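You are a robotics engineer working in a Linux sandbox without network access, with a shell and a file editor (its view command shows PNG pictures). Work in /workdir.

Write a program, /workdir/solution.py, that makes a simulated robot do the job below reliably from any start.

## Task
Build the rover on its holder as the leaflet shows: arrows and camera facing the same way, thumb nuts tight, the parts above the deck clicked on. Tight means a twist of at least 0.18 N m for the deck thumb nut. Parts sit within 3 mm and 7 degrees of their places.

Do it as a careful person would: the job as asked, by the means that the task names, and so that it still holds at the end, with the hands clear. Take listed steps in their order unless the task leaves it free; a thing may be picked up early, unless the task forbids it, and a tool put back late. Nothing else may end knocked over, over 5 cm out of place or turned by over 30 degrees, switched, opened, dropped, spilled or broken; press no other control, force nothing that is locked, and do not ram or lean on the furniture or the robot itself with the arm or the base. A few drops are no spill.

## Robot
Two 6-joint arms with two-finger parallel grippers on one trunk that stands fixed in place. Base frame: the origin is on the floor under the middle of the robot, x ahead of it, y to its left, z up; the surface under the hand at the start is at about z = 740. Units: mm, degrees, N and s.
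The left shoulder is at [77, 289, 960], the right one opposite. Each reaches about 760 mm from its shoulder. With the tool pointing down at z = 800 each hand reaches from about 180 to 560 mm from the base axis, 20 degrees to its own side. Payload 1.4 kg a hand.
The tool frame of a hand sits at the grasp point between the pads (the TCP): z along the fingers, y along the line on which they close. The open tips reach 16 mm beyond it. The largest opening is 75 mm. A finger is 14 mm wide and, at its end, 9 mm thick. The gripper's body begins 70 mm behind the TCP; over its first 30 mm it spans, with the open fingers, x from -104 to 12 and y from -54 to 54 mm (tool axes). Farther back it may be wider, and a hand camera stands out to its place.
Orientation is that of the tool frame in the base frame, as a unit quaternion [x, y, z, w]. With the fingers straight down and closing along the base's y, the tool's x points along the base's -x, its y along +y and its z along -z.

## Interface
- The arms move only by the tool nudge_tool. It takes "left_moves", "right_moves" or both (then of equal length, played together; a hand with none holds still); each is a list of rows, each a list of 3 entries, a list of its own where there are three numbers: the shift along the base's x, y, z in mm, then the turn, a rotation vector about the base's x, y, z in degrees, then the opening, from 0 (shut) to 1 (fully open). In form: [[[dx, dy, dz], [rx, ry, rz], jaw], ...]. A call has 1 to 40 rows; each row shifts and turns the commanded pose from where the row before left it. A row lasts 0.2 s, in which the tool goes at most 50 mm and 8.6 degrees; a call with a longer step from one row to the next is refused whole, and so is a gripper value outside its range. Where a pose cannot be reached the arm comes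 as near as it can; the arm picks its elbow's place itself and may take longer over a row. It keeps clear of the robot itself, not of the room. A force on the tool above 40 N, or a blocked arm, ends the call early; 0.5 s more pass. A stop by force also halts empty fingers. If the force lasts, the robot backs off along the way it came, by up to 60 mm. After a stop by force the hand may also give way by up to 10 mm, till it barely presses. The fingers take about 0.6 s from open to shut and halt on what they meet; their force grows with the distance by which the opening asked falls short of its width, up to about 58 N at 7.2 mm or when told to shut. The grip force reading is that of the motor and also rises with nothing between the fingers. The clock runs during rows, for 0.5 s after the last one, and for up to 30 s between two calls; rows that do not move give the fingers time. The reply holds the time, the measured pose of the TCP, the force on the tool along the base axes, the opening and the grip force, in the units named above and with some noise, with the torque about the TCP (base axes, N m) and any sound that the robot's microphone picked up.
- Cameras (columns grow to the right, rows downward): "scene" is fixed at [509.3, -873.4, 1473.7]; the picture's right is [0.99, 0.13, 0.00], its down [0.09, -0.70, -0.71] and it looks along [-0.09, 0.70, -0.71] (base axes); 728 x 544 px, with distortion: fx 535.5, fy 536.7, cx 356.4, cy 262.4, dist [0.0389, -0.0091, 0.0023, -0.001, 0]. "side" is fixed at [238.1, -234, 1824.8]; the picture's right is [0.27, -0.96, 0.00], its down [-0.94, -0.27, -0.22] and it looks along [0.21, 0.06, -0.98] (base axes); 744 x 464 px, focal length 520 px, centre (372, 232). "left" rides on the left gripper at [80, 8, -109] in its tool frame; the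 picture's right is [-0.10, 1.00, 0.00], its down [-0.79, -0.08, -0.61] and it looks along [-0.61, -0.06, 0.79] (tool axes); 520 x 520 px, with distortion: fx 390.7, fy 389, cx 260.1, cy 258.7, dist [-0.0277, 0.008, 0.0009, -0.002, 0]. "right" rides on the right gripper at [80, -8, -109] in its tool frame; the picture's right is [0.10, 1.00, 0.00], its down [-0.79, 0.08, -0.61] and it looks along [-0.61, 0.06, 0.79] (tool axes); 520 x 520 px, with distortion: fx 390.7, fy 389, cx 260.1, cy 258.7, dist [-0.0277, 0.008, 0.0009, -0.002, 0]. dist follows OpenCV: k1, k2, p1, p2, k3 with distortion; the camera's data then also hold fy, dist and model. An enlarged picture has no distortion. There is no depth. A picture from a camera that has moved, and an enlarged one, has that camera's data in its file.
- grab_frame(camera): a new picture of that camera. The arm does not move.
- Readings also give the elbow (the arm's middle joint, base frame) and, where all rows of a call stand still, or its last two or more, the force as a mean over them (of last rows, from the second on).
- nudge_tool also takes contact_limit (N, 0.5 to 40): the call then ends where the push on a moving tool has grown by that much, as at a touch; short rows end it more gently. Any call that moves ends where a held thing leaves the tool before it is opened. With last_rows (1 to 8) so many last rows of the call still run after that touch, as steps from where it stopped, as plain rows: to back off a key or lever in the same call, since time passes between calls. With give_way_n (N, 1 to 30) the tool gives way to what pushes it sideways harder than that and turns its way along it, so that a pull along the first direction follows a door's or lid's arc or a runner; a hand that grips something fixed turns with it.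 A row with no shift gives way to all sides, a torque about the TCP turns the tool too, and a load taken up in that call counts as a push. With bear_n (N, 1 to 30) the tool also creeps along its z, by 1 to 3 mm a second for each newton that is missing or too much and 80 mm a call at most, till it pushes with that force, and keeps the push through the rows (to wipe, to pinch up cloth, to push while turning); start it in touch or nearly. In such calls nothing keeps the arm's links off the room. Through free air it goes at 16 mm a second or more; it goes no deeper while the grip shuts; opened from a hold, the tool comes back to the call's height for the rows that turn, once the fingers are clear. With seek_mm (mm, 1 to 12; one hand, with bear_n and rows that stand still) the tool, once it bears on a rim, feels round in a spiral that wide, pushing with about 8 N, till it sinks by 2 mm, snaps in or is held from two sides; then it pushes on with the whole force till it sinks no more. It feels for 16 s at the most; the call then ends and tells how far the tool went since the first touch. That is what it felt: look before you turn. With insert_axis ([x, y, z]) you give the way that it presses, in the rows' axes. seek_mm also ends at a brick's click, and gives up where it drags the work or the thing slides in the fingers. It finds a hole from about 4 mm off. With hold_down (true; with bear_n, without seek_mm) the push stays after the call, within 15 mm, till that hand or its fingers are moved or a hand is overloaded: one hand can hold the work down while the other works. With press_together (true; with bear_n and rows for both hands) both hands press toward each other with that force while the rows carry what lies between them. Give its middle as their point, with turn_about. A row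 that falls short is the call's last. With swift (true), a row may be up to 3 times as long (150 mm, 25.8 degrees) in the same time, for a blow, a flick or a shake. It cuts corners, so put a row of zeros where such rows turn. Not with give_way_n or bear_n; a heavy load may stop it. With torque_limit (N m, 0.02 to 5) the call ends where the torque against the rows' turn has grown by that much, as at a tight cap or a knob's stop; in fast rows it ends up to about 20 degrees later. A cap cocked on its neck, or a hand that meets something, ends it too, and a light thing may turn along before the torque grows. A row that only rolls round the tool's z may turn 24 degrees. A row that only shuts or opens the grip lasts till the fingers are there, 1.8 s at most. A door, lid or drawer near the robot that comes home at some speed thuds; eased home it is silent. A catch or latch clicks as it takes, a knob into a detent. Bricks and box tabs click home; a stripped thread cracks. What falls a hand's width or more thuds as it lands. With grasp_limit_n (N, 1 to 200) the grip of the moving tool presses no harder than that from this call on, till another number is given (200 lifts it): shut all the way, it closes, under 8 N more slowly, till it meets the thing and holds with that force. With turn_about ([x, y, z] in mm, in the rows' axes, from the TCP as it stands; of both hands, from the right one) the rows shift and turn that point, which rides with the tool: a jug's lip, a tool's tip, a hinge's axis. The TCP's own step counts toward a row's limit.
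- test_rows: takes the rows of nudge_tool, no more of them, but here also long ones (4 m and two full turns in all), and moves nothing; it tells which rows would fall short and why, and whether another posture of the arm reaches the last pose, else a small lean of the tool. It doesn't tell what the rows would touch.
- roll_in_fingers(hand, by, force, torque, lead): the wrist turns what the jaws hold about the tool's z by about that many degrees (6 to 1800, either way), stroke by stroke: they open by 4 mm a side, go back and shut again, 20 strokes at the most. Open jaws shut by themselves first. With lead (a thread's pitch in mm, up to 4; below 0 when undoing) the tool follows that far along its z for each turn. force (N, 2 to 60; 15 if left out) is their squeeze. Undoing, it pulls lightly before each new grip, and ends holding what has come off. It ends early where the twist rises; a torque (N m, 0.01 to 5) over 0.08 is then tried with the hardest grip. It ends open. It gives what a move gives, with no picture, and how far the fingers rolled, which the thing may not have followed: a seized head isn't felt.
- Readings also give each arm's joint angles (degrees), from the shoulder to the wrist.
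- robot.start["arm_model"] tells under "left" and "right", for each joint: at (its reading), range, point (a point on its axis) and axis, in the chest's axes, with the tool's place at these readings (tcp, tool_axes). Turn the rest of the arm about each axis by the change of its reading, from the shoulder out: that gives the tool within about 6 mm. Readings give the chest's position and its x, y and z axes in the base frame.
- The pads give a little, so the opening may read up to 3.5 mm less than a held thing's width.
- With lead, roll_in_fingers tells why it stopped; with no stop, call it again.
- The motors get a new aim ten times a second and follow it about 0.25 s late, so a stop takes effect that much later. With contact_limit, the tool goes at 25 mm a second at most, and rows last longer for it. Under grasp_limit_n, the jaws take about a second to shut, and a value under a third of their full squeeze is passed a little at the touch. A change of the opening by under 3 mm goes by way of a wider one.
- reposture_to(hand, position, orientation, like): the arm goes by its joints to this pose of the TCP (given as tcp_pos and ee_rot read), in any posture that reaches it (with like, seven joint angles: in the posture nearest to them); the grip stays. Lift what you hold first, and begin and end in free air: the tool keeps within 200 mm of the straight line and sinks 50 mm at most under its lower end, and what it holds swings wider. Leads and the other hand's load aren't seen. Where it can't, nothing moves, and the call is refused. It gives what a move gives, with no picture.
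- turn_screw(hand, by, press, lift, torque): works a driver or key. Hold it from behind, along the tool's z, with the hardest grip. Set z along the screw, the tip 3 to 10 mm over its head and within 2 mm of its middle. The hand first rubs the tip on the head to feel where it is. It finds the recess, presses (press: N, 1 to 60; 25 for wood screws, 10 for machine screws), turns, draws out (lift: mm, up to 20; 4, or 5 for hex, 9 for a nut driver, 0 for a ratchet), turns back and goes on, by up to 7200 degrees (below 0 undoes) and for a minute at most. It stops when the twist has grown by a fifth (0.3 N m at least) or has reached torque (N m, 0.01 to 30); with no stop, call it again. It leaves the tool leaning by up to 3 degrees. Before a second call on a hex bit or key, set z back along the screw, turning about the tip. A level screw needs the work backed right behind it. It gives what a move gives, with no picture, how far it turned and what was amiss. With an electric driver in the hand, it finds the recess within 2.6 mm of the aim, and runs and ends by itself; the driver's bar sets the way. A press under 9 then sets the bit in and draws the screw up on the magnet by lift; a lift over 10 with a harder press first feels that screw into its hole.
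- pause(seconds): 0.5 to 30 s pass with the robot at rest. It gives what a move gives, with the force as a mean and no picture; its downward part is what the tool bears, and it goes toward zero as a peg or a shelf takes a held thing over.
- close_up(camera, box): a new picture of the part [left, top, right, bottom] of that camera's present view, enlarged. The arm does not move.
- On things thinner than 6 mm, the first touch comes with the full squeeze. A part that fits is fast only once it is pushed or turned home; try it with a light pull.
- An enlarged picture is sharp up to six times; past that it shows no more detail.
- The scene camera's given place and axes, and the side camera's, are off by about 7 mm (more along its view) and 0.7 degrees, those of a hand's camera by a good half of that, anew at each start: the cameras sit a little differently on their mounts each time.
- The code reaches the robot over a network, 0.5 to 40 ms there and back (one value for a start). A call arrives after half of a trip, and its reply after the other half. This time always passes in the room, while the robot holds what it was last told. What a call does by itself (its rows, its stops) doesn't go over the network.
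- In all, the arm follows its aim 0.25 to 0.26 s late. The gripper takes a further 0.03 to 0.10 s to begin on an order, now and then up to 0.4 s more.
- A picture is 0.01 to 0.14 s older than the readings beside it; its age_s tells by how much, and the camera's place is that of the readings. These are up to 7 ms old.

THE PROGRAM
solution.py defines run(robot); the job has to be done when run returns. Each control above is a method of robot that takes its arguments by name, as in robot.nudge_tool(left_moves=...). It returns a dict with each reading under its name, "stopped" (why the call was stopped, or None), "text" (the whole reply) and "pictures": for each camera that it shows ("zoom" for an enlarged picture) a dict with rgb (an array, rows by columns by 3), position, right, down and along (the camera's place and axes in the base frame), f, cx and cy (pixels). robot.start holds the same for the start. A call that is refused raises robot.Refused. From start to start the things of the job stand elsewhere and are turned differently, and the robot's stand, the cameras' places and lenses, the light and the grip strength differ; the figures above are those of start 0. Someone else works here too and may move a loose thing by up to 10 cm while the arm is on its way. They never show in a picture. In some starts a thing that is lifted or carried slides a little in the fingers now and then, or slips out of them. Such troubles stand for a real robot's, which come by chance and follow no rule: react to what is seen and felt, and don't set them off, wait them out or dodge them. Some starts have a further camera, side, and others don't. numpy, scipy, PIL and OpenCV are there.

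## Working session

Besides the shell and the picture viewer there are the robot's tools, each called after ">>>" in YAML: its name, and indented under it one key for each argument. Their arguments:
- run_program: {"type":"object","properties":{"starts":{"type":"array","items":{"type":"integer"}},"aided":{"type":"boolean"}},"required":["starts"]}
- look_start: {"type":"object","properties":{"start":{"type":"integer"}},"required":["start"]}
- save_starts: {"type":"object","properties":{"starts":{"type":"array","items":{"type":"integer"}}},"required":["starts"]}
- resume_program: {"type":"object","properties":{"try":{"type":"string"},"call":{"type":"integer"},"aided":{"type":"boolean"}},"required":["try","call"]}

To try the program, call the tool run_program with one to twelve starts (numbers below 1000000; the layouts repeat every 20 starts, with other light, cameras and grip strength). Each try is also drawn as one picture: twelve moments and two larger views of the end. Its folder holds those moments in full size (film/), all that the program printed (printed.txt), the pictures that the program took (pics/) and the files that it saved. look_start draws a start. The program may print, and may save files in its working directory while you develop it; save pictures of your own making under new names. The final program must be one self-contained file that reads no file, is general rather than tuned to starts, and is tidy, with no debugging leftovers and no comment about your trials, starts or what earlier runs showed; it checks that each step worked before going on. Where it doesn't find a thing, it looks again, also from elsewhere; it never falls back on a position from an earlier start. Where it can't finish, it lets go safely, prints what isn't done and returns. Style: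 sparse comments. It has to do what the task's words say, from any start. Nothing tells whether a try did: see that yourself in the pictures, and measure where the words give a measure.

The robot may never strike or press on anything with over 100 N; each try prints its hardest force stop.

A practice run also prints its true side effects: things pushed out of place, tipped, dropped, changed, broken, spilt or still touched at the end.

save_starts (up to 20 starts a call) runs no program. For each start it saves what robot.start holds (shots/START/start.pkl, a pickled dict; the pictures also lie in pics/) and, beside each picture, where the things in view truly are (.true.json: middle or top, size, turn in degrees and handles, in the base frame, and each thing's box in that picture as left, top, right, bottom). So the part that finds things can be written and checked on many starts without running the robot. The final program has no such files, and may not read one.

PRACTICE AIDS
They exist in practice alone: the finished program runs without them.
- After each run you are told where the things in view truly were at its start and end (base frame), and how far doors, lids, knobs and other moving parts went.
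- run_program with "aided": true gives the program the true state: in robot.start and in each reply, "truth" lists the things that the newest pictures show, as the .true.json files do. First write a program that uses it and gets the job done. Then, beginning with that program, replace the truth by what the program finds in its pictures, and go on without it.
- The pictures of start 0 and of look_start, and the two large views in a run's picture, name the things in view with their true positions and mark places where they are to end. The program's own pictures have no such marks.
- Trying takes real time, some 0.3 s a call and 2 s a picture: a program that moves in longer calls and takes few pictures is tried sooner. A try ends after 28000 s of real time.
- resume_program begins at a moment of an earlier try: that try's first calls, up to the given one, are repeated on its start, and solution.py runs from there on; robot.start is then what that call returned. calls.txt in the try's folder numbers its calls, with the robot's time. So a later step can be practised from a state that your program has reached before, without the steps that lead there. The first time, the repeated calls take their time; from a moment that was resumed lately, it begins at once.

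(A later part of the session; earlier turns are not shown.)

>>> run_program:
  starts: [120,121,122,124,125,128,129,134,135,136]

```text
start 120: the program ran to its end; ended at 2181 s after 1096 calls; force stops 0; side effects: none; picture: runs/036_start120/film.png
truly, at the start (base frame, mm): wheel drive middle [602.0, -36.0, 762.0], turned 57.0 degrees; wheel drive middle [769.0, 126.0, 762.0], turned 153.0 degrees; wheel drive middle [491.0, 265.0, 762.0], turned -90.0 degrees; battery pack middle [438.0, 43.0, 752.0], turned 3.0 degrees; deck spacer middle [351.0, 230.0, 760.0], turned -176.0 degrees; deck spacer middle [403.0, 236.0, 760.0], turned -6.0 degrees; deck spacer middle [315.0, -41.0, 760.0], turned -93.0 degrees; rover deck middle [420.0, -382.0, 754.0], turned -90.0 degrees; deck thumb nut middle [424.0, 120.0, 747.0], turned -153.0 degrees; deck thumb nut middle [628.0, 153.0, 747.0], turned -157.0 degrees; deck thumb nut middle [356.0, 163.0, 747.0], turned 174.0 degrees; driver board middle [381.0, -216.0, 749.0], turned -120.0 degrees; camera mast middle [581.0, -304.0, 787.0], turned 101.0 degrees; mast camera middle [601.0, -439.0, 763.0], turned 86.0 degrees; stop button middle [536.0, -547.0, 755.0], turned -112.0 degrees; rover chassis middle [450.0, -130.0, 793.0], turned -90.0 degrees
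truly, at the end (base frame, mm): wheel drive middle [541.0, -122.0, 782.0], turned 0.0 degrees; wheel drive middle [417.0, -209.0, 782.0], turned -120.0 degrees; wheel drive middle [404.0, -58.0, 782.0], turned 120.0 degrees; battery pack middle [450.0, -130.0, 782.0], turned 90.0 degrees; deck spacer middle [498.0, -55.0, 790.0], turned -113.0 degrees; deck spacer middle [497.0, -205.0, 790.0], turned 138.0 degrees; deck spacer middle [367.0, -130.0, 790.0], turned -112.0 degrees; rover deck middle [450.0, -130.0, 823.0], turned -90.0 degrees; deck thumb nut middle [497.0, -205.0, 822.0], turned 94.0 degrees; deck thumb nut middle [498.0, -55.0, 822.0], turned -177.0 degrees; deck thumb nut middle [367.0, -129.0, 822.0], turned -55.0 degrees; driver board middle [506.0, -130.0, 828.0], turned 90.0 degrees; camera mast middle [450.0, -130.0, 863.0], turned -90.0 degrees; mast camera middle [449.0, -130.0, 923.0], turned -89.0 degrees; stop button middle [432.0, -180.0, 831.0], turned -180.0 degrees; rover chassis middle [450.0, -130.0, 793.0], turned -90.0 degrees
DONE
calls 1096 cpu 123
rss 337

start 121: the program ran to its end; ended at 2282 s after 1009 calls; force stops 2, the hardest at 40 N; side effects: none; picture: runs/036_start121/film.png
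truly, at the start (base frame, mm): wheel drive middle [471.0, 313.0, 762.0], turned 142.0 degrees; wheel drive middle [505.0, 174.0, 762.0], turned -18.0 degrees; wheel drive middle [626.0, 325.0, 762.0], turned 27.0 degrees; battery pack middle [402.0, 150.0, 752.0], turned -96.0 degrees; deck spacer middle [381.0, 301.0, 760.0], turned 57.0 degrees; deck spacer middle [321.0, -143.0, 760.0], turned 103.0 degrees; deck spacer middle [456.0, 93.0, 760.0], turned -100.0 degrees; rover deck middle [425.0, -425.0, 754.0], turned -84.0 degrees; deck thumb nut middle [512.0, 20.0, 747.0], turned -69.0 degrees; deck thumb nut middle [339.0, 24.0, 747.0], turned -2.0 degrees; deck thumb nut middle [697.0, -168.0, 747.0], turned -17.0 degrees; driver board middle [613.0, -277.0, 749.0], turned 63.0 degrees; camera mast middle [605.0, -375.0, 787.0], turned -7.0 degrees; mast camera middle [726.0, -422.0, 763.0], turned -168.0 degrees; stop button middle [531.0, -591.0, 755.0], turned 27.0 degrees; rover chassis middle [450.0, -130.0, 793.0], turned -90.0 degrees
truly, at the end (base frame, mm): wheel drive middle [403.0, -59.0, 782.0], turned 120.0 degrees; wheel drive middle [417.0, -209.0, 782.0], turned -120.0 degrees; wheel drive middle [540.0, -122.0, 782.0], turned 0.0 degrees; battery pack middle [449.0, -130.0, 782.0], turned -90.0 degrees; deck spacer middle [497.0, -55.0, 790.0], turned 72.0 degrees; deck spacer middle [366.0, -130.0, 790.0], turned 20.0 degrees; deck spacer middle [496.0, -205.0, 790.0], turned 27.0 degrees; rover deck middle [449.0, -130.0, 823.0], turned -90.0 degrees; deck thumb nut middle [497.0, -206.0, 822.0], turned 97.0 degrees; deck thumb nut middle [367.0, -130.0, 822.0], turned 150.0 degrees; deck thumb nut middle [497.0, -55.0, 822.0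], turned -107.0 degrees; driver board middle [505.0, -130.0, 828.0], turned 90.0 degrees; camera mast middle [449.0, -130.0, 863.0], turned 90.0 degrees; mast camera middle [448.0, -130.0, 923.0], turned -90.0 degrees; stop button middle [431.0, -180.0, 831.0], turned -88.0 degrees; rover chassis middle [450.0, -130.0, 793.0], turned -90.0 degrees
DONE
calls 1009 cpu 129
rss 341

start 122: the program ran to its end; ended at 2026 s after 996 calls; force stops 2, the hardest at 40 N; side effects: none; picture: runs/036_start122/film.png
truly, at the start (base frame, mm): wheel drive middle [512.0, 142.0, 762.0], turned 122.0 degrees; wheel drive middle [671.0, 217.0, 762.0], turned 17.0 degrees; wheel drive middle [528.0, 253.0, 762.0], turned 96.0 degrees; battery pack middle [415.0, 70.0, 752.0], turned -79.0 degrees; deck spacer middle [413.0, 224.0, 760.0], turned 170.0 degrees; deck spacer middle [515.0, 325.0, 760.0], turned 53.0 degrees; deck spacer middle [429.0, 315.0, 760.0], turned -57.0 degrees; rover deck middle [433.0, -439.0, 754.0], turned -21.0 degrees; deck thumb nut middle [360.0, -21.0, 747.0], turned -150.0 degrees; deck thumb nut middle [349.0, 43.0, 747.0], turned 104.0 degrees; deck thumb nut middle [510.0, 18.0, 747.0], turned 11.0 degrees; driver board middle [600.0, -33.0, 749.0], turned -153.0 degrees; camera mast middle [727.0, -415.0, 787.0], turned -103.0 degrees; mast camera middle [658.0, -315.0, 763.0], turned 120.0 degrees; stop button middle [648.0, -427.0, 755.0], turned -54.0 degrees; rover chassis middle [450.0, -130.0, 793.0], turned -90.0 degrees
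truly, at the end (base frame, mm): wheel drive middle [417.0, -208.0, 782.0], turned -120.0 degrees; wheel drive middle [541.0, -122.0, 782.0], turned 0.0 degrees; wheel drive middle [404.0, -59.0, 782.0], turned 120.0 degrees; battery pack middle [450.0, -130.0, 782.0], turned -91.0 degrees; deck spacer middle [497.0, -205.0, 790.0], turned 137.0 degrees; deck spacer middle [497.0, -54.0, 790.0], turned 100.0 degrees; deck spacer middle [366.0, -129.0, 790.0], turned -3.0 degrees; rover deck middle [449.0, -130.0, 823.0], turned -90.0 degrees; deck thumb nut middle [497.0, -205.0, 822.0], turned 149.0 degrees; deck thumb nut middle [367.0, -129.0, 822.0], turned -33.0 degrees; deck thumb nut middle [498.0, -55.0, 822.0], turned -43.0 degrees; driver board middle [505.0, -131.0, 828.0], turned -91.0 degrees; camera mast middle [449.0, -130.0, 863.0], turned -90.0 degrees; mast camera middle [449.0, -130.0, 923.0], turned -90.0 degrees; stop button middle [431.0, -180.0, 831.0], turned 91.0 degrees; rover chassis middle [450.0, -130.0, 793.0], turned -90.0 degrees
DONE
calls 996 cpu 142
rss 340

start 124: the program ran to its end; ended at 2945 s after 1551 calls; force stops 3, the hardest at 40 N; side effects: rv camera on the floor; picture: runs/036_start124/film.png
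truly, at the start (base frame, mm): wheel drive middle [538.0, 274.0, 762.0], turned -37.0 degrees; wheel drive middle [532.0, -119.0, 762.0], turned -58.0 degrees; wheel drive middle [714.0, 57.0, 772.0], turned 137.0 degrees; battery pack middle [668.0, 164.0, 752.0], turned -123.0 degrees; deck spacer middle [704.0, 219.0, 760.0], turned 9.0 degrees; deck spacer middle [594.0, 85.0, 760.0], turned -161.0 degrees; deck spacer middle [440.0, 199.0, 760.0], turned 72.0 degrees; rover deck middle [258.0, -173.0, 754.0], turned -135.0 degrees; deck thumb nut middle [630.0, 214.0, 747.0], turned -68.0 degrees; deck thumb nut middle [365.0, 147.0, 747.0], turned 98.0 degrees; deck thumb nut middle [702.0, 300.0, 747.0], turned 41.0 degrees; driver board middle [215.0, -429.0, 749.0], turned -104.0 degrees; camera mast middle [426.0, -447.0, 787.0], turned -69.0 degrees; mast camera middle [337.0, -385.0, 763.0], turned -55.0 degrees; stop button middle [436.0, -225.0, 755.0], turned -57.0 degrees; rover chassis middle [438.0, 14.0, 793.0], turned -135.0 degrees
truly, at the end (base frame, mm): wheel drive middle [456.0, 97.0, 782.0], turned 75.0 degrees; wheel drive middle [359.0, -19.0, 782.0], turned -165.0 degrees; wheel drive middle [508.0, -45.0, 782.0], turned -45.0 degrees; battery pack middle [531.0, 184.0, 756.0], turned -119.0 degrees; deck spacer middle [525.0, 34.0, 790.0], turned 9.0 degrees; deck spacer middle [418.0, -73.0, 790.0], turned 149.0 degrees; deck spacer middle [379.0, 73.0, 790.0], turned -8.0 degrees; rover deck middle [438.0, 14.0, 823.0], turned -135.0 degrees; deck thumb nut middle [418.0, -73.0, 822.0], turned -93.0 degrees; deck thumb nut middle [380.0, 73.0, 822.0], turned 39.0 degrees; deck thumb nut middle [525.0, 34.0, 822.0], turned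 49.0 degrees; driver board middle [477.0, -25.0, 828.0], turned 45.0 degrees; camera mast middle [438.0, 14.0, 863.0], turned 45.0 degrees; mast camera middle [-608.0, 508.0, 13.0], turned 35.0 degrees; stop button middle [390.0, -8.0, 831.0], turned 47.0 degrees
FAILED battery the battery could not be fitted
FAILED camera a camera lies where no hand can take it
DONE
calls 1551 cpu 320
rss 527

start 125: the program ran to its end; ended at 2725 s after 1178 calls; force stops 0; side effects: none; picture: runs/036_start125/film.png
truly, at the start (base frame, mm): wheel drive middle [509.0, 196.0, 762.0], turned -112.0 degrees; wheel drive middle [664.0, 162.0, 771.0], turned 36.0 degrees; wheel drive middle [656.0, -51.0, 762.0], turned -17.0 degrees; battery pack middle [562.0, 338.0, 752.0], turned 17.0 degrees; deck spacer middle [432.0, 220.0, 760.0], turned -177.0 degrees; deck spacer middle [533.0, 98.0, 760.0], turned -173.0 degrees; rover deck middle [389.0, -399.0, 754.0], turned 13.0 degrees; deck thumb nut middle [329.0, 109.0, 747.0], turned 103.0 degrees; deck thumb nut middle [380.0, 158.0, 747.0], turned -91.0 degrees; deck thumb nut middle [423.0, 362.0, 747.0], turned 104.0 degrees; driver board middle [601.0, -251.0, 749.0], turned 72.0 degrees; camera mast middle [613.0, -410.0, 787.0], turned 1.0 degrees; mast camera middle [565.0, -443.0, 763.0], turned 85.0 degrees; stop button middle [516.0, -557.0, 755.0], turned 165.0 degrees; rover chassis middle [450.0, -130.0, 793.0], turned -90.0 degrees; wheel rest middle [634.0, 133.0, 750.0], turned -78.0 degrees
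truly, at the end (base frame, mm): wheel drive middle [403.0, -59.0, 782.0], turned 120.0 degrees; wheel drive middle [417.0, -210.0, 782.0], turned -120.0 degrees; wheel drive middle [540.0, -122.0, 782.0], turned 0.0 degrees; battery pack middle [449.0, -131.0, 782.0], turned 90.0 degrees; deck spacer middle [498.0, -55.0, 790.0], turned -161.0 degrees; deck spacer middle [497.0, -206.0, 790.0], turned -61.0 degrees; rover deck middle [450.0, -130.0, 823.0], turned -91.0 degrees; deck thumb nut middle [497.0, -206.0, 822.0], turned 167.0 degrees; deck thumb nut middle [367.0, -130.0, 822.0], turned -157.0 degrees; deck thumb nut middle [498.0, -55.0, 822.0], turned 29.0 degrees; driver board middle [506.0, -131.0, 828.0], turned 89.0 degrees; camera mast middle [450.0, -130.0, 863.0], turned -91.0 degrees; mast camera middle [449.0, -130.0, 924.0], turned -90.0 degrees; stop button middle [431.0, -180.0, 831.0], turned 179.0 degrees; rover chassis middle [450.0, -130.0, 793.0], turned -90.0 degrees
DONE
calls 1178 cpu 129
rss 334

start 128: the program ran to its end; ended at 2053 s after 985 calls; force stops 0; side effects: none; picture: runs/036_start128/film.png
truly, at the start (base frame, mm): wheel drive middle [408.0, 254.0, 762.0], turned -89.0 degrees; wheel drive middle [509.0, 117.0, 762.0], turned 145.0 degrees; wheel drive middle [698.0, 14.0, 762.0], turned -23.0 degrees; battery pack middle [489.0, -49.0, 752.0], turned -174.0 degrees; deck spacer middle [417.0, 187.0, 760.0], turned -63.0 degrees; deck spacer middle [331.0, 14.0, 760.0], turned -61.0 degrees; deck spacer middle [320.0, -256.0, 760.0], turned 31.0 degrees; rover deck middle [405.0, -577.0, 754.0], turned -179.0 degrees; deck thumb nut middle [584.0, 255.0, 747.0], turned -71.0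 degrees; deck thumb nut middle [380.0, 23.0, 747.0], turned 61.0 degrees; deck thumb nut middle [347.0, 92.0, 747.0], turned 107.0 degrees; driver board middle [522.0, -425.0, 749.0], turned 79.0 degrees; camera mast middle [594.0, -128.0, 787.0], turned -173.0 degrees; mast camera middle [578.0, -687.0, 763.0], turned -137.0 degrees; stop button middle [433.0, -425.0, 755.0], turned -80.0 degrees; rover chassis middle [450.0, -230.0, 793.0], turned -90.0 degrees
truly, at the end (base frame, mm): wheel drive middle [403.0, -159.0, 782.0], turned 120.0 degrees; wheel drive middle [417.0, -309.0, 782.0], turned -120.0 degrees; wheel drive middle [540.0, -222.0, 782.0], turned 0.0 degrees; battery pack middle [450.0, -230.0, 782.0], turned -90.0 degrees; deck spacer middle [497.0, -154.0, 790.0], turned -173.0 degrees; deck spacer middle [367.0, -230.0, 790.0], turned -70.0 degrees; deck spacer middle [497.0, -305.0, 790.0], turned -106.0 degrees; rover deck middle [449.0, -229.0, 823.0], turned -90.0 degrees; deck thumb nut middle [498.0, -154.0, 822.0], turned 21.0 degrees; deck thumb nut middle [497.0, -305.0, 822.0], turned 42.0 degrees; deck thumb nut middle [367.0, -230.0, 822.0], turned -101.0 degrees; driver board middle [505.0, -229.0, 828.0], turned 90.0 degrees; camera mast middle [449.0, -229.0, 863.0], turned 90.0 degrees; mast camera middle [449.0, -229.0, 923.0], turned -91.0 degrees; stop button middle [431.0, -279.0, 831.0], turned -3.0 degrees; rover chassis middle [450.0, -230.0, 793.0], turned -90.0 degrees
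DONE
calls 985 cpu 127
rss 347

start 129: the program ran to its end; ended at 3214 s after 1490 calls; force stops 0; side effects: none; picture: runs/036_start129/film.png
truly, at the start (base frame, mm): wheel drive middle [438.0, 381.0, 762.0], turned 151.0 degrees; wheel drive middle [539.0, 375.0, 762.0], turned 63.0 degrees; wheel drive middle [647.0, 140.0, 772.0], turned 3.0 degrees; battery pack middle [422.0, 175.0, 752.0], turned -109.0 degrees; deck spacer middle [420.0, 51.0, 760.0], turned 30.0 degrees; deck spacer middle [562.0, 181.0, 760.0], turned -33.0 degrees; deck spacer middle [382.0, 97.0, 760.0], turned 64.0 degrees; rover deck middle [441.0, -372.0, 754.0], turned 2.0 degrees; deck thumb nut middle [434.0, -5.0, 747.0], turned 69.0 degrees; deck thumb nut middle [339.0, 245.0, 747.0], turned -159.0 degrees; deck thumb nut middle [509.0, 91.0, 747.0], turned -59.0 degrees; driver board middle [548.0, -3.0, 749.0], turned 179.0 degrees; camera mast middle [644.0, -429.0, 787.0], turned -178.0 degrees; mast camera middle [617.0, -264.0, 763.0], turned -6.0 degrees; stop button middle [640.0, -543.0, 755.0], turned -25.0 degrees; rover chassis middle [450.0, -130.0, 793.0], turned -90.0 degrees
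truly, at the end (base frame, mm): wheel drive middle [540.0, -121.0, 782.0], turned 0.0 degrees; wheel drive middle [404.0, -58.0, 782.0], turned 120.0 degrees; wheel drive middle [417.0, -209.0, 782.0], turned -120.0 degrees; battery pack middle [450.0, -130.0, 782.0], turned -90.0 degrees; deck spacer middle [366.0, -130.0, 790.0], turned 69.0 degrees; deck spacer middle [497.0, -55.0, 790.0], turned -1.0 degrees; deck spacer middle [498.0, -205.0, 790.0], turned -145.0 degrees; rover deck middle [449.0, -130.0, 823.0], turned -90.0 degrees; deck thumb nut middle [497.0, -54.0, 822.0], turned 32.0 degrees; deck thumb nut middle [367.0, -130.0, 822.0], turned 154.0 degrees; deck thumb nut middle [497.0, -205.0, 822.0], turned -132.0 degrees; driver board middle [505.0, -130.0, 828.0], turned -90.0 degrees; camera mast middle [449.0, -130.0, 863.0], turned -180.0 degrees; mast camera middle [449.0, -130.0, 923.0], turned -90.0 degrees; stop button middle [431.0, -180.0, 831.0], turned -180.0 degrees; rover chassis middle [450.0, -130.0, 793.0], turned -90.0 degrees
DONE
calls 1490 cpu 281
rss 396

start 134: the program ran to its end; ended at 2152 s after 995 calls; force stops 0; side effects: none; picture: runs/036_start134/film.png
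truly, at the start (base frame, mm): wheel drive middle [622.0, 230.0, 765.0], turned -68.0 degrees; wheel drive middle [551.0, 131.0, 772.0], turned 179.0 degrees; wheel drive middle [618.0, -58.0, 762.0], turned 2.0 degrees; battery pack middle [348.0, 206.0, 752.0], turned 33.0 degrees; deck spacer middle [635.0, 46.0, 760.0], turned -120.0 degrees; deck spacer middle [506.0, 241.0, 760.0], turned -114.0 degrees; deck spacer middle [395.0, 87.0, 760.0], turned 15.0 degrees; rover deck middle [396.0, -436.0, 754.0], turned -91.0 degrees; deck thumb nut middle [467.0, 32.0, 747.0], turned -16.0 degrees; deck thumb nut middle [375.0, 11.0, 747.0], turned 115.0 degrees; deck thumb nut middle [293.0, -109.0, 747.0], turned 1.0 degrees; driver board middle [542.0, -276.0, 749.0], turned -103.0 degrees; camera mast middle [652.0, -582.0, 787.0], turned -19.0 degrees; mast camera middle [680.0, -491.0, 763.0], turned 41.0 degrees; stop button middle [566.0, -530.0, 755.0], turned -59.0 degrees; rover chassis middle [400.0, -180.0, 793.0], turned -90.0 degrees
truly, at the end (base frame, mm): wheel drive middle [367.0, -259.0, 782.0], turned -120.0 degrees; wheel drive middle [354.0, -109.0, 782.0], turned 120.0 degrees; wheel drive middle [491.0, -172.0, 782.0], turned 0.0 degrees; battery pack middle [400.0, -180.0, 782.0], turned -90.0 degrees; deck spacer middle [447.0, -256.0, 790.0], turned 178.0 degrees; deck spacer middle [448.0, -105.0, 790.0], turned -62.0 degrees; deck spacer middle [316.0, -179.0, 790.0], turned -6.0 degrees; rover deck middle [400.0, -181.0, 823.0], turned -90.0 degrees; deck thumb nut middle [448.0, -105.0, 822.0], turned -126.0 degrees; deck thumb nut middle [317.0, -180.0, 822.0], turned 142.0 degrees; deck thumb nut middle [447.0, -255.0,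 822.0], turned -51.0 degrees; driver board middle [455.0, -181.0, 829.0], turned -90.0 degrees; camera mast middle [400.0, -181.0, 863.0], turned 180.0 degrees; mast camera middle [399.0, -181.0, 923.0], turned -89.0 degrees; stop button middle [381.0, -231.0, 831.0], turned -92.0 degrees; rover chassis middle [400.0, -180.0, 793.0], turned -90.0 degrees
DONE
calls 995 cpu 126
rss 395

start 135: the program ran to its end; ended at 2387 s after 1094 calls; force stops 0; side effects: none; picture: runs/036_start135/film.png
truly, at the start (base frame, mm): wheel drive middle [334.0, 297.0, 762.0], turned 51.0 degrees; wheel drive middle [537.0, 263.0, 762.0], turned 115.0 degrees; wheel drive middle [514.0, 38.0, 771.0], turned -141.0 degrees; battery pack middle [352.0, 171.0, 752.0], turned 24.0 degrees; deck spacer middle [607.0, -5.0, 760.0], turned -118.0 degrees; deck spacer middle [685.0, 114.0, 760.0], turned -150.0 degrees; deck spacer middle [320.0, -15.0, 760.0], turned 33.0 degrees; rover deck middle [427.0, -457.0, 754.0], turned 108.0 degrees; deck thumb nut middle [270.0, 82.0, 747.0], turned 83.0 degrees; deck thumb nut middle [371.0, 25.0, 747.0], turned 165.0 degrees; deck thumb nut middle [640.0, 64.0, 747.0], turned -147.0 degrees; driver board middle [576.0, -182.0, 749.0], turned 136.0 degrees; camera mast middle [551.0, -261.0, 787.0], turned -29.0 degrees; mast camera middle [412.0, -657.0, 763.0], turned 90.0 degrees; stop button middle [605.0, -460.0, 755.0], turned -28.0 degrees; wheel rest middle [547.0, 77.0, 750.0], turned -93.0 degrees
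truly, at the end (base frame, mm): wheel drive middle [490.0, -172.0, 782.0], turned 0.0 degrees; wheel drive middle [367.0, -260.0, 782.0], turned -120.0 degrees; wheel drive middle [353.0, -110.0, 782.0], turned 120.0 degrees; battery pack middle [399.0, -181.0, 782.0], turned -90.0 degrees; deck spacer middle [447.0, -256.0, 790.0], turned -63.0 degrees; deck spacer middle [447.0, -105.0, 790.0], turned 19.0 degrees; deck spacer middle [317.0, -181.0, 790.0], turned -59.0 degrees; rover deck middle [400.0, -180.0, 823.0], turned -90.0 degrees; deck thumb nut middle [317.0, -180.0, 822.0], turned 119.0 degrees; deck thumb nut middle [447.0, -105.0, 822.0], turned 106.0 degrees; deck thumb nut middle [447.0, -256.0, 822.0], turned 157.0 degrees; driver board middle [456.0, -180.0, 828.0], turned 90.0 degrees; camera mast middle [400.0, -180.0, 863.0], turned 0.0 degrees; mast camera middle [399.0, -180.0, 924.0], turned -90.0 degrees; stop button middle [382.0, -231.0, 831.0], turned 180.0 degrees; rover chassis middle [400.0, -180.0, 793.0], turned -90.0 degrees
DONE
calls 1094 cpu 126
rss 335

start 136: the program ran to its end; ended at 814 s after 430 calls; force stops 1, the hardest at 40 N; side effects: none; picture: runs/036_start136/film.png
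truly, at the start (base frame, mm): wheel drive middle [446.0, 255.0, 762.0], turned -102.0 degrees; wheel drive middle [622.0, -93.0, 762.0], turned 29.0 degrees; wheel drive middle [617.0, 49.0, 772.0], turned -177.0 degrees; battery pack middle [515.0, 45.0, 752.0], turned -103.0 degrees; deck spacer middle [645.0, 263.0, 760.0], turned -152.0 degrees; deck spacer middle [367.0, 165.0, 760.0], turned -85.0 degrees; deck spacer middle [381.0, 55.0, 760.0], turned 94.0 degrees; rover deck middle [427.0, -411.0, 754.0], turned -102.0 degrees; deck thumb nut middle [589.0, 334.0, 747.0], turned -135.0 degrees; deck thumb nut middle [453.0, 83.0, 747.0], turned -83.0 degrees; deck thumb nut middle [435.0, 170.0, 747.0], turned -118.0 degrees; driver board middle [622.0, -230.0, 749.0], turned -137.0 degrees; camera mast middle [714.0, -395.0, 787.0], turned 17.0 degrees; mast camera middle [468.0, -672.0, 763.0], turned -73.0 degrees; stop button middle [654.0, -473.0, 755.0], turned -55.0 degrees; rover chassis middle [450.0, -130.0, 793.0], turned -90.0 degrees
truly, at the end (base frame, mm): wheel drive middle [403.0, -58.0, 782.0], turned 120.0 degrees; wheel drive middle [417.0, -209.0, 782.0], turned -120.0 degrees; wheel drive middle [540.0, -121.0, 782.0], turned -1.0 degrees; battery pack middle [449.0, -130.0, 782.0], turned 90.0 degrees; deck spacer middle [645.0, 263.0, 760.0], turned -152.0 degrees; deck spacer middle [497.0, -206.0, 790.0], turned 122.0 degrees; deck spacer middle [366.0, -129.0, 790.0], turned -158.0 degrees; rover deck middle [427.0, -411.0, 754.0], turned -102.0 degrees; deck thumb nut middle [589.0, 334.0, 747.0], turned -135.0 degrees; deck thumb nut middle [453.0, 83.0, 747.0], turned -83.0 degrees; deck thumb nut middle [435.0, 170.0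, 747.0], turned -118.0 degrees; driver board middle [622.0, -230.0, 749.0], turned -137.0 degrees; camera mast middle [714.0, -395.0, 787.0], turned 17.0 degrees; mast camera middle [468.0, -672.0, 763.0], turned -73.0 degrees; stop button middle [654.0, -473.0, 755.0], turned -55.0 degrees; rover chassis middle [450.0, -130.0, 793.0], turned -90.0 degrees
FAILED spacer a spacer was not found
UNFINISHED dev end
calls 430 cpu 143
rss 353
```

```bash
cd /workdir; cp -r src /tmp/src_bak_036; awk 'NR%6==0' /tmp/mem.log | tr '\n' ';'; cat > tools/digest.py <<'EOF'
# one line per attempt: what happened
import sys,re
for run in sys.argv[1:]:
    print('#####',run); cur=None; out=[]
    for l in open(f'/workdir/runs/{run}/say.txt'):
        w=l.split()
        if len(w)<2: continue
        if w[1]=='==':
            m=re.match(r'(\d+) == (.*?) \[(.*?)\] (\w)\w+ (.*)',l); r=m.group(5).split()
            t=r[-2] if r[-1] in('True','False') else r[-1]
            out.append(f"\n{m.group(1)} t{float(t):.0f} {m.group(2).replace('wheel ','').replace('thumb ','').replace('driver ','').replace('stop ','')} {m.group(4)}"+(f" s{r[1][0]} c{float(r[2]):.1f} {float(r[3]):.0f}/{float(r[4]):.0f}" if r[0]=='seat' else '')+(' HALF' if r[-1]=='True' else '')+':')
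        elif w[1]=='at' and w[2]=='grasp': out.append('g')
        elif w[1]=='at': out.append('v')
        elif w[1] in('closed',): out.append(f' C{float(w[2]):.0f} ')
        elif w[1]=='hold': out.append('h')
        elif w[1]=='rub': out.append('r')
        elif w[1]=='seek': out.append('S')
        elif w[1]=='seated': out.append('!')
        elif w[1]=='pull': out.append(f'p{float(w[2]):.0f}')
        elif w[1]=='regrip': out.append('o')
        elif w[1]=='tighten': out.append('t')
        elif w[1]=='hunt': out.append('?')
        elif w[1]=='inspect': out.append('' if out and out[-1] in('',' I') else ' I')
        elif w[1] in('LOST','gone','NOT','FAILED','refused','moving'): out.append(' '+w[1]+('('+w[2][:6]+')' if len(w)>2 and w[1] in('gone','NOT') else '')+' ')
        elif 'TEXT' in l:
            t=l.split('TEXT')[1].strip()
            out.append('*' if 'snap' in t else 'T' if 'twist' in t or 'torque' in t else '' if 'seek' in t or 'sank' in t or 'felt' in t else '<'+t[:28]+'>')
    print(''.join(out).strip())
EOF
python3 tools/digest.py 036_start120 036_start124 036_start136 | cut -c1-200
```

```text
17:18:51 2911 8.71;17:24:51 3021 1.53;17:30:51 2774 0.51;17:36:51 2730 0.88;17:42:52 2763 0.27;17:48:52 2719 0.20;17:54:52 2163 0.50;18:00:52 1210 0.33;18:06:53 1249 0.26;18:12:53 968 0.15;18:18:53 656 0.08;18:24:53 448 0.66;##### 036_start120
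60 t124 aside board r:gggg
74 t172 aside board r:gggg
86 t188 aside board r:ggg C-2 hv
103 t215 battery r s0 c0.8 15/15:gg C-1 hvh!
120 t245 drive l s1 c0.9 5/15:gg C-1 hvh!
138 t277 drive r s0 c1.4 35/15:gggg C1 hvrrrrrrvhvrrh!
174 t338 drive l sN c6.3 55/56:ggg C-0 hv
192 t373 drive r s2 c0.9 3/22:gggg
207 t397 drive r s2 c1.3 4/15:gggg
219 t412 drive r s2 c1.4 4/15:gg C-0 hhhv
238 t447 drive r s2 c0.5 12/8:gg C-1 hvh!
255 t472 spacer r s0 c0.2 1/0:ggg C-2 hvrrrrvvh!vhvvvh!vhvrrrvvh!vhvrrrvvh!vhvrrrvvh!vhv
332 t602 spacer r s0 c0.2 0/0:gggg C-2 hvrrvvh!
357 t642 spacer l s2 c1.5 29/30:gg C-2 hvvvvhvrvvvhvvvvhvvvvhvrvvvhv
408 t732 spacer r s1 c0.7 8/8:gg C-1 hvvvh!
429 t775 spacer l s2 c1.5 29/30:gg C-2 hvvvvhvvvvhvrvvvhvrvvvhvrrvvh! I
481 t865 deck r s0 c0.3 1/0:gg C-1 hvvh!
502 t902 nut r s0 c1.0 9/8:gggg C-2 hvp0oooooooooTtttttttt
582 t1158 nut l sN c1.2 1/0:ggg C-2 hv
600 t1188 nut r s1 c0.4 0/0:gg C-1 hvp6vhvp0oTttttoTttttoTttttoTttttoTttttoTttttoTttttoTttttoTttttTttt
733 t1501 nut l s2 c4.7 30/30:ggg C-2 hvp8vhvp1oTttttoTttttTttttoTttttoTttttoTtoTttttoTttttoTttttoTttttooTttttoTttttoTtoTttttoToTttoTtttooTtttooTtttttttttt
967 t1957 button r s0 c0.9 8/8:gg C-2 hvvvvvvvvvvvvvvvv*h!p0
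1003 t2023 board r s0 c0.4 0/0:gg C-2 hv*h!p-0
1023 t2054 mast r s0 c0.7 8/8:ggg C-1 hvrrrrvv*h!p0
1052 t2104 camera r sN c1.0 22/22:gg C-1 hv
1067 t2130 camera r s0 c0.2 8/8:gggg C-1 hv*h!p-0 I
##### 036_start124
moving  moving  moving  moving  moving  moving 
69 t125 battery l s0 c4.2 31/30:g<stopped in row 14 (left hand>g
78 t164 drag battery l: moving  moving  moving  moving  moving  moving  moving  moving  moving  moving  moving  moving 
107 t196 battery l s0 c1.5 0/0: moving  moving  moving g
117 t210 battery l s0 c2.1 1/0:
120 t213 drag battery l:
122 t226 drag battery l:
131 t243 drag battery l:
140 t257 drag battery l:
150 t273 drag battery l:
159 t288 drag battery l:
168 t302 drag battery l: moving  moving  moving  moving  moving  moving  moving  moving  moving 
193 t332 drag battery l: moving  moving  moving  moving  moving  moving 
212 t353 drag battery l:
222 t373 drag battery l:
231 t387 drag battery l:
241 t403 drag battery l:
250 t419 drag battery l: FAILED 
261 t441 drive l s1 c0.8 19/0:ggg C-1 hvrrh!
282 t473 drive r s2 c0.9 2/22:gggg C-1 hvh!
305 t511 drive l sN c5.8 51/33:ggg C-1 hv
324 t544 drive l s0 c2.0 42/22:ggg C-0 hvh!
343 t575 spacer l s0 c0.2 0/0:ggg C-2  moving  moving  moving hvvvh!vhvrrrvvh!v moving  moving  moving hvrrrvv moving  moving  moving h!v moving  moving  moving hvrvv moving  moving  moving h!v moving
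454 t726 spacer l s0 c0.2 0/0:ggg C-2 hvvvh!vhvrrrvvh!vhvrrrvvh!vhvrrrvvh!vhvrrrvvh!vhhv
532 t853 spacer l s0 c0.2 0/0:ggg C-2 hvvvh!
552 t882 spacer l s1 c1.1 23/22:gg C-2 hvrvvh!
572 t913 spacer l s2 c2.5 38/38:gg<stopped in row 11 (left hand>g
583 t930 spacer l s2 c4.1 44/45: LOST ?
587 t936 spacer l s2 c2.6 38/38:gg<stopped in row 5 (left hand)>
595 t948 spacer l s2 c3.7 44/45:ggg C-2 hhv
613 t976 spacer l s2 c1.0 22/22:gg C-1 hvrrrvvh! I
637 t1013 deck l s0 c0.5 0/0:gggg C-1 hvh!
660 t1046 nut l s0 c0.5 0/0:gg C-2 hvp7vhvp0oTttttoTttttoTttttTttttoTttttTttttoTttttoTttttooTttttoTttttttttt
797 t1370 nut l s1 c3.1 21/22:ggg C-1 hvp9vhvrrp0ooTttttoooooooTttttooooTtttttttt
916 t1678 nut l s2 c6.0 36/38:ggg C-2 hvp10vhvp2oooTttttooooooTttttoTttttooooTtttttttttttttt
1049 t1992 button r s0 c0.4 0/0:gg C-2 hvvvvvvvvvvv*h!p0
1080 t2047 board r s0 c1.3 15/15:<right hand out of reach, app>g
1087 t2059 board r s0 c2.0 16/15:<stopped in row 5 (right hand>
1089 t2062 board r sN c1.9 1/0:<right hand out of reach, app>
1091 t2063 drag board r:<right hand out of reach, app>
1101 t2080 board r s0 c1.0 16/15:ggg C-1 hvh!p5vhvrh!p13vhvh!p6vhvrh!p6vhvh!p9vhv
1177 t2190 board r s0 c1.7 15/15:gggg C-2 hvr*rh!p0
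1201 t2221 mast r s0 c0.6 15/15:gg C-1 hvv*h!<heard: pop>vhvvvh!p1
1234 t2272 camera r sN c1.0 1/0:gg C-1 hv
1249 t2297 camera l s0 c0.7 15/15:gg C-1 hv*h!p6vh<left hand out of reach, appr> moving  moving  moving h<left hand out of reach, appr>v
1284 t2349 camera l s0 c1.5 15/15: LOST ?
1288 t2356 camera r sN c3.7 36/52:<right hand out of reach, app>
1292 t2369 camera r sN c3.8 51/38:<right hand out of reach, app>
1294 t2372 camera r sN c4.4 36/52:<right hand out of reach, app>
1298 t2379 drag camera l:<left hand out of reach, appr> moving  moving  moving  LOST ??<right hand out of reach, app>?????????
1343 t2486 drag camera l: LOST 
1345 t2500 drag camera l: LOST ??<right hand out of reach, app>???? moving  moving  moving ?????
1387 t2603 drag camera l: LOST 
1389 t2620 drag camera l: LOST ?? FAILED  I NOT(SEATED) 
1412 t2688 mast l s0 c0.2 0/0:
1416 t2699 drag mast l: LOST ? moving ??? gone(camera) ?<heard: pop>??
1437 t2763 mast r sN c4.3 46/52:gg
1444 t2778 mast r sN c5.1 46/52:gg
1451 t2788 mast r sN c5.7 47/52:gg
1461 t2806 drag mast l: moving  moving  moving  moving  moving  moving  moving  moving  moving 
1485 t2838 mast r sN c3.8 51/45:gg C-1 hv
1501 t2870 mast l s0 c0.2 0/0:<heard: thud, thud, thud>ggg C-1  moving  moving  moving hvrrv*h!<heard: pop>p8vhvv*h!p1 moving  moving  moving  I
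##### 036_start136
moving  moving  moving  moving  moving  moving ??????????????????????????????????????
154 t301 battery l sN c1.1 1/0:gg C-1 hv
170 t340 battery r s0 c0.4 0/0:gg C-1 hvrrrh!
191 t378 drive l s1 c0.7 5/15:gg C-1 hvrh!
211 t412 drive r s2 c2.0 19/0:gggg C0 hvh!
233 t453 drive l sN c3.7 36/18:gg C-1 hv
250 t484 drive r s0 c1.6 34/15:gggg<stopped in row 1 (right hand> C-1 <stopped in row 6 (right hand> LOST ??
270 t521 drive r s0 c2.1 27/8:gg C-0 hvrvh!
288 t564 spacer r s0 c0.2 1/0:ggg C-1 hvvvh!
309 t603 spacer r s1 c0.8 15/15:gggg
322 t620 spacer r s1 c1.1 23/22:ggg C-2 hvrvvh!?????????????????????????????????????? FAILED
```

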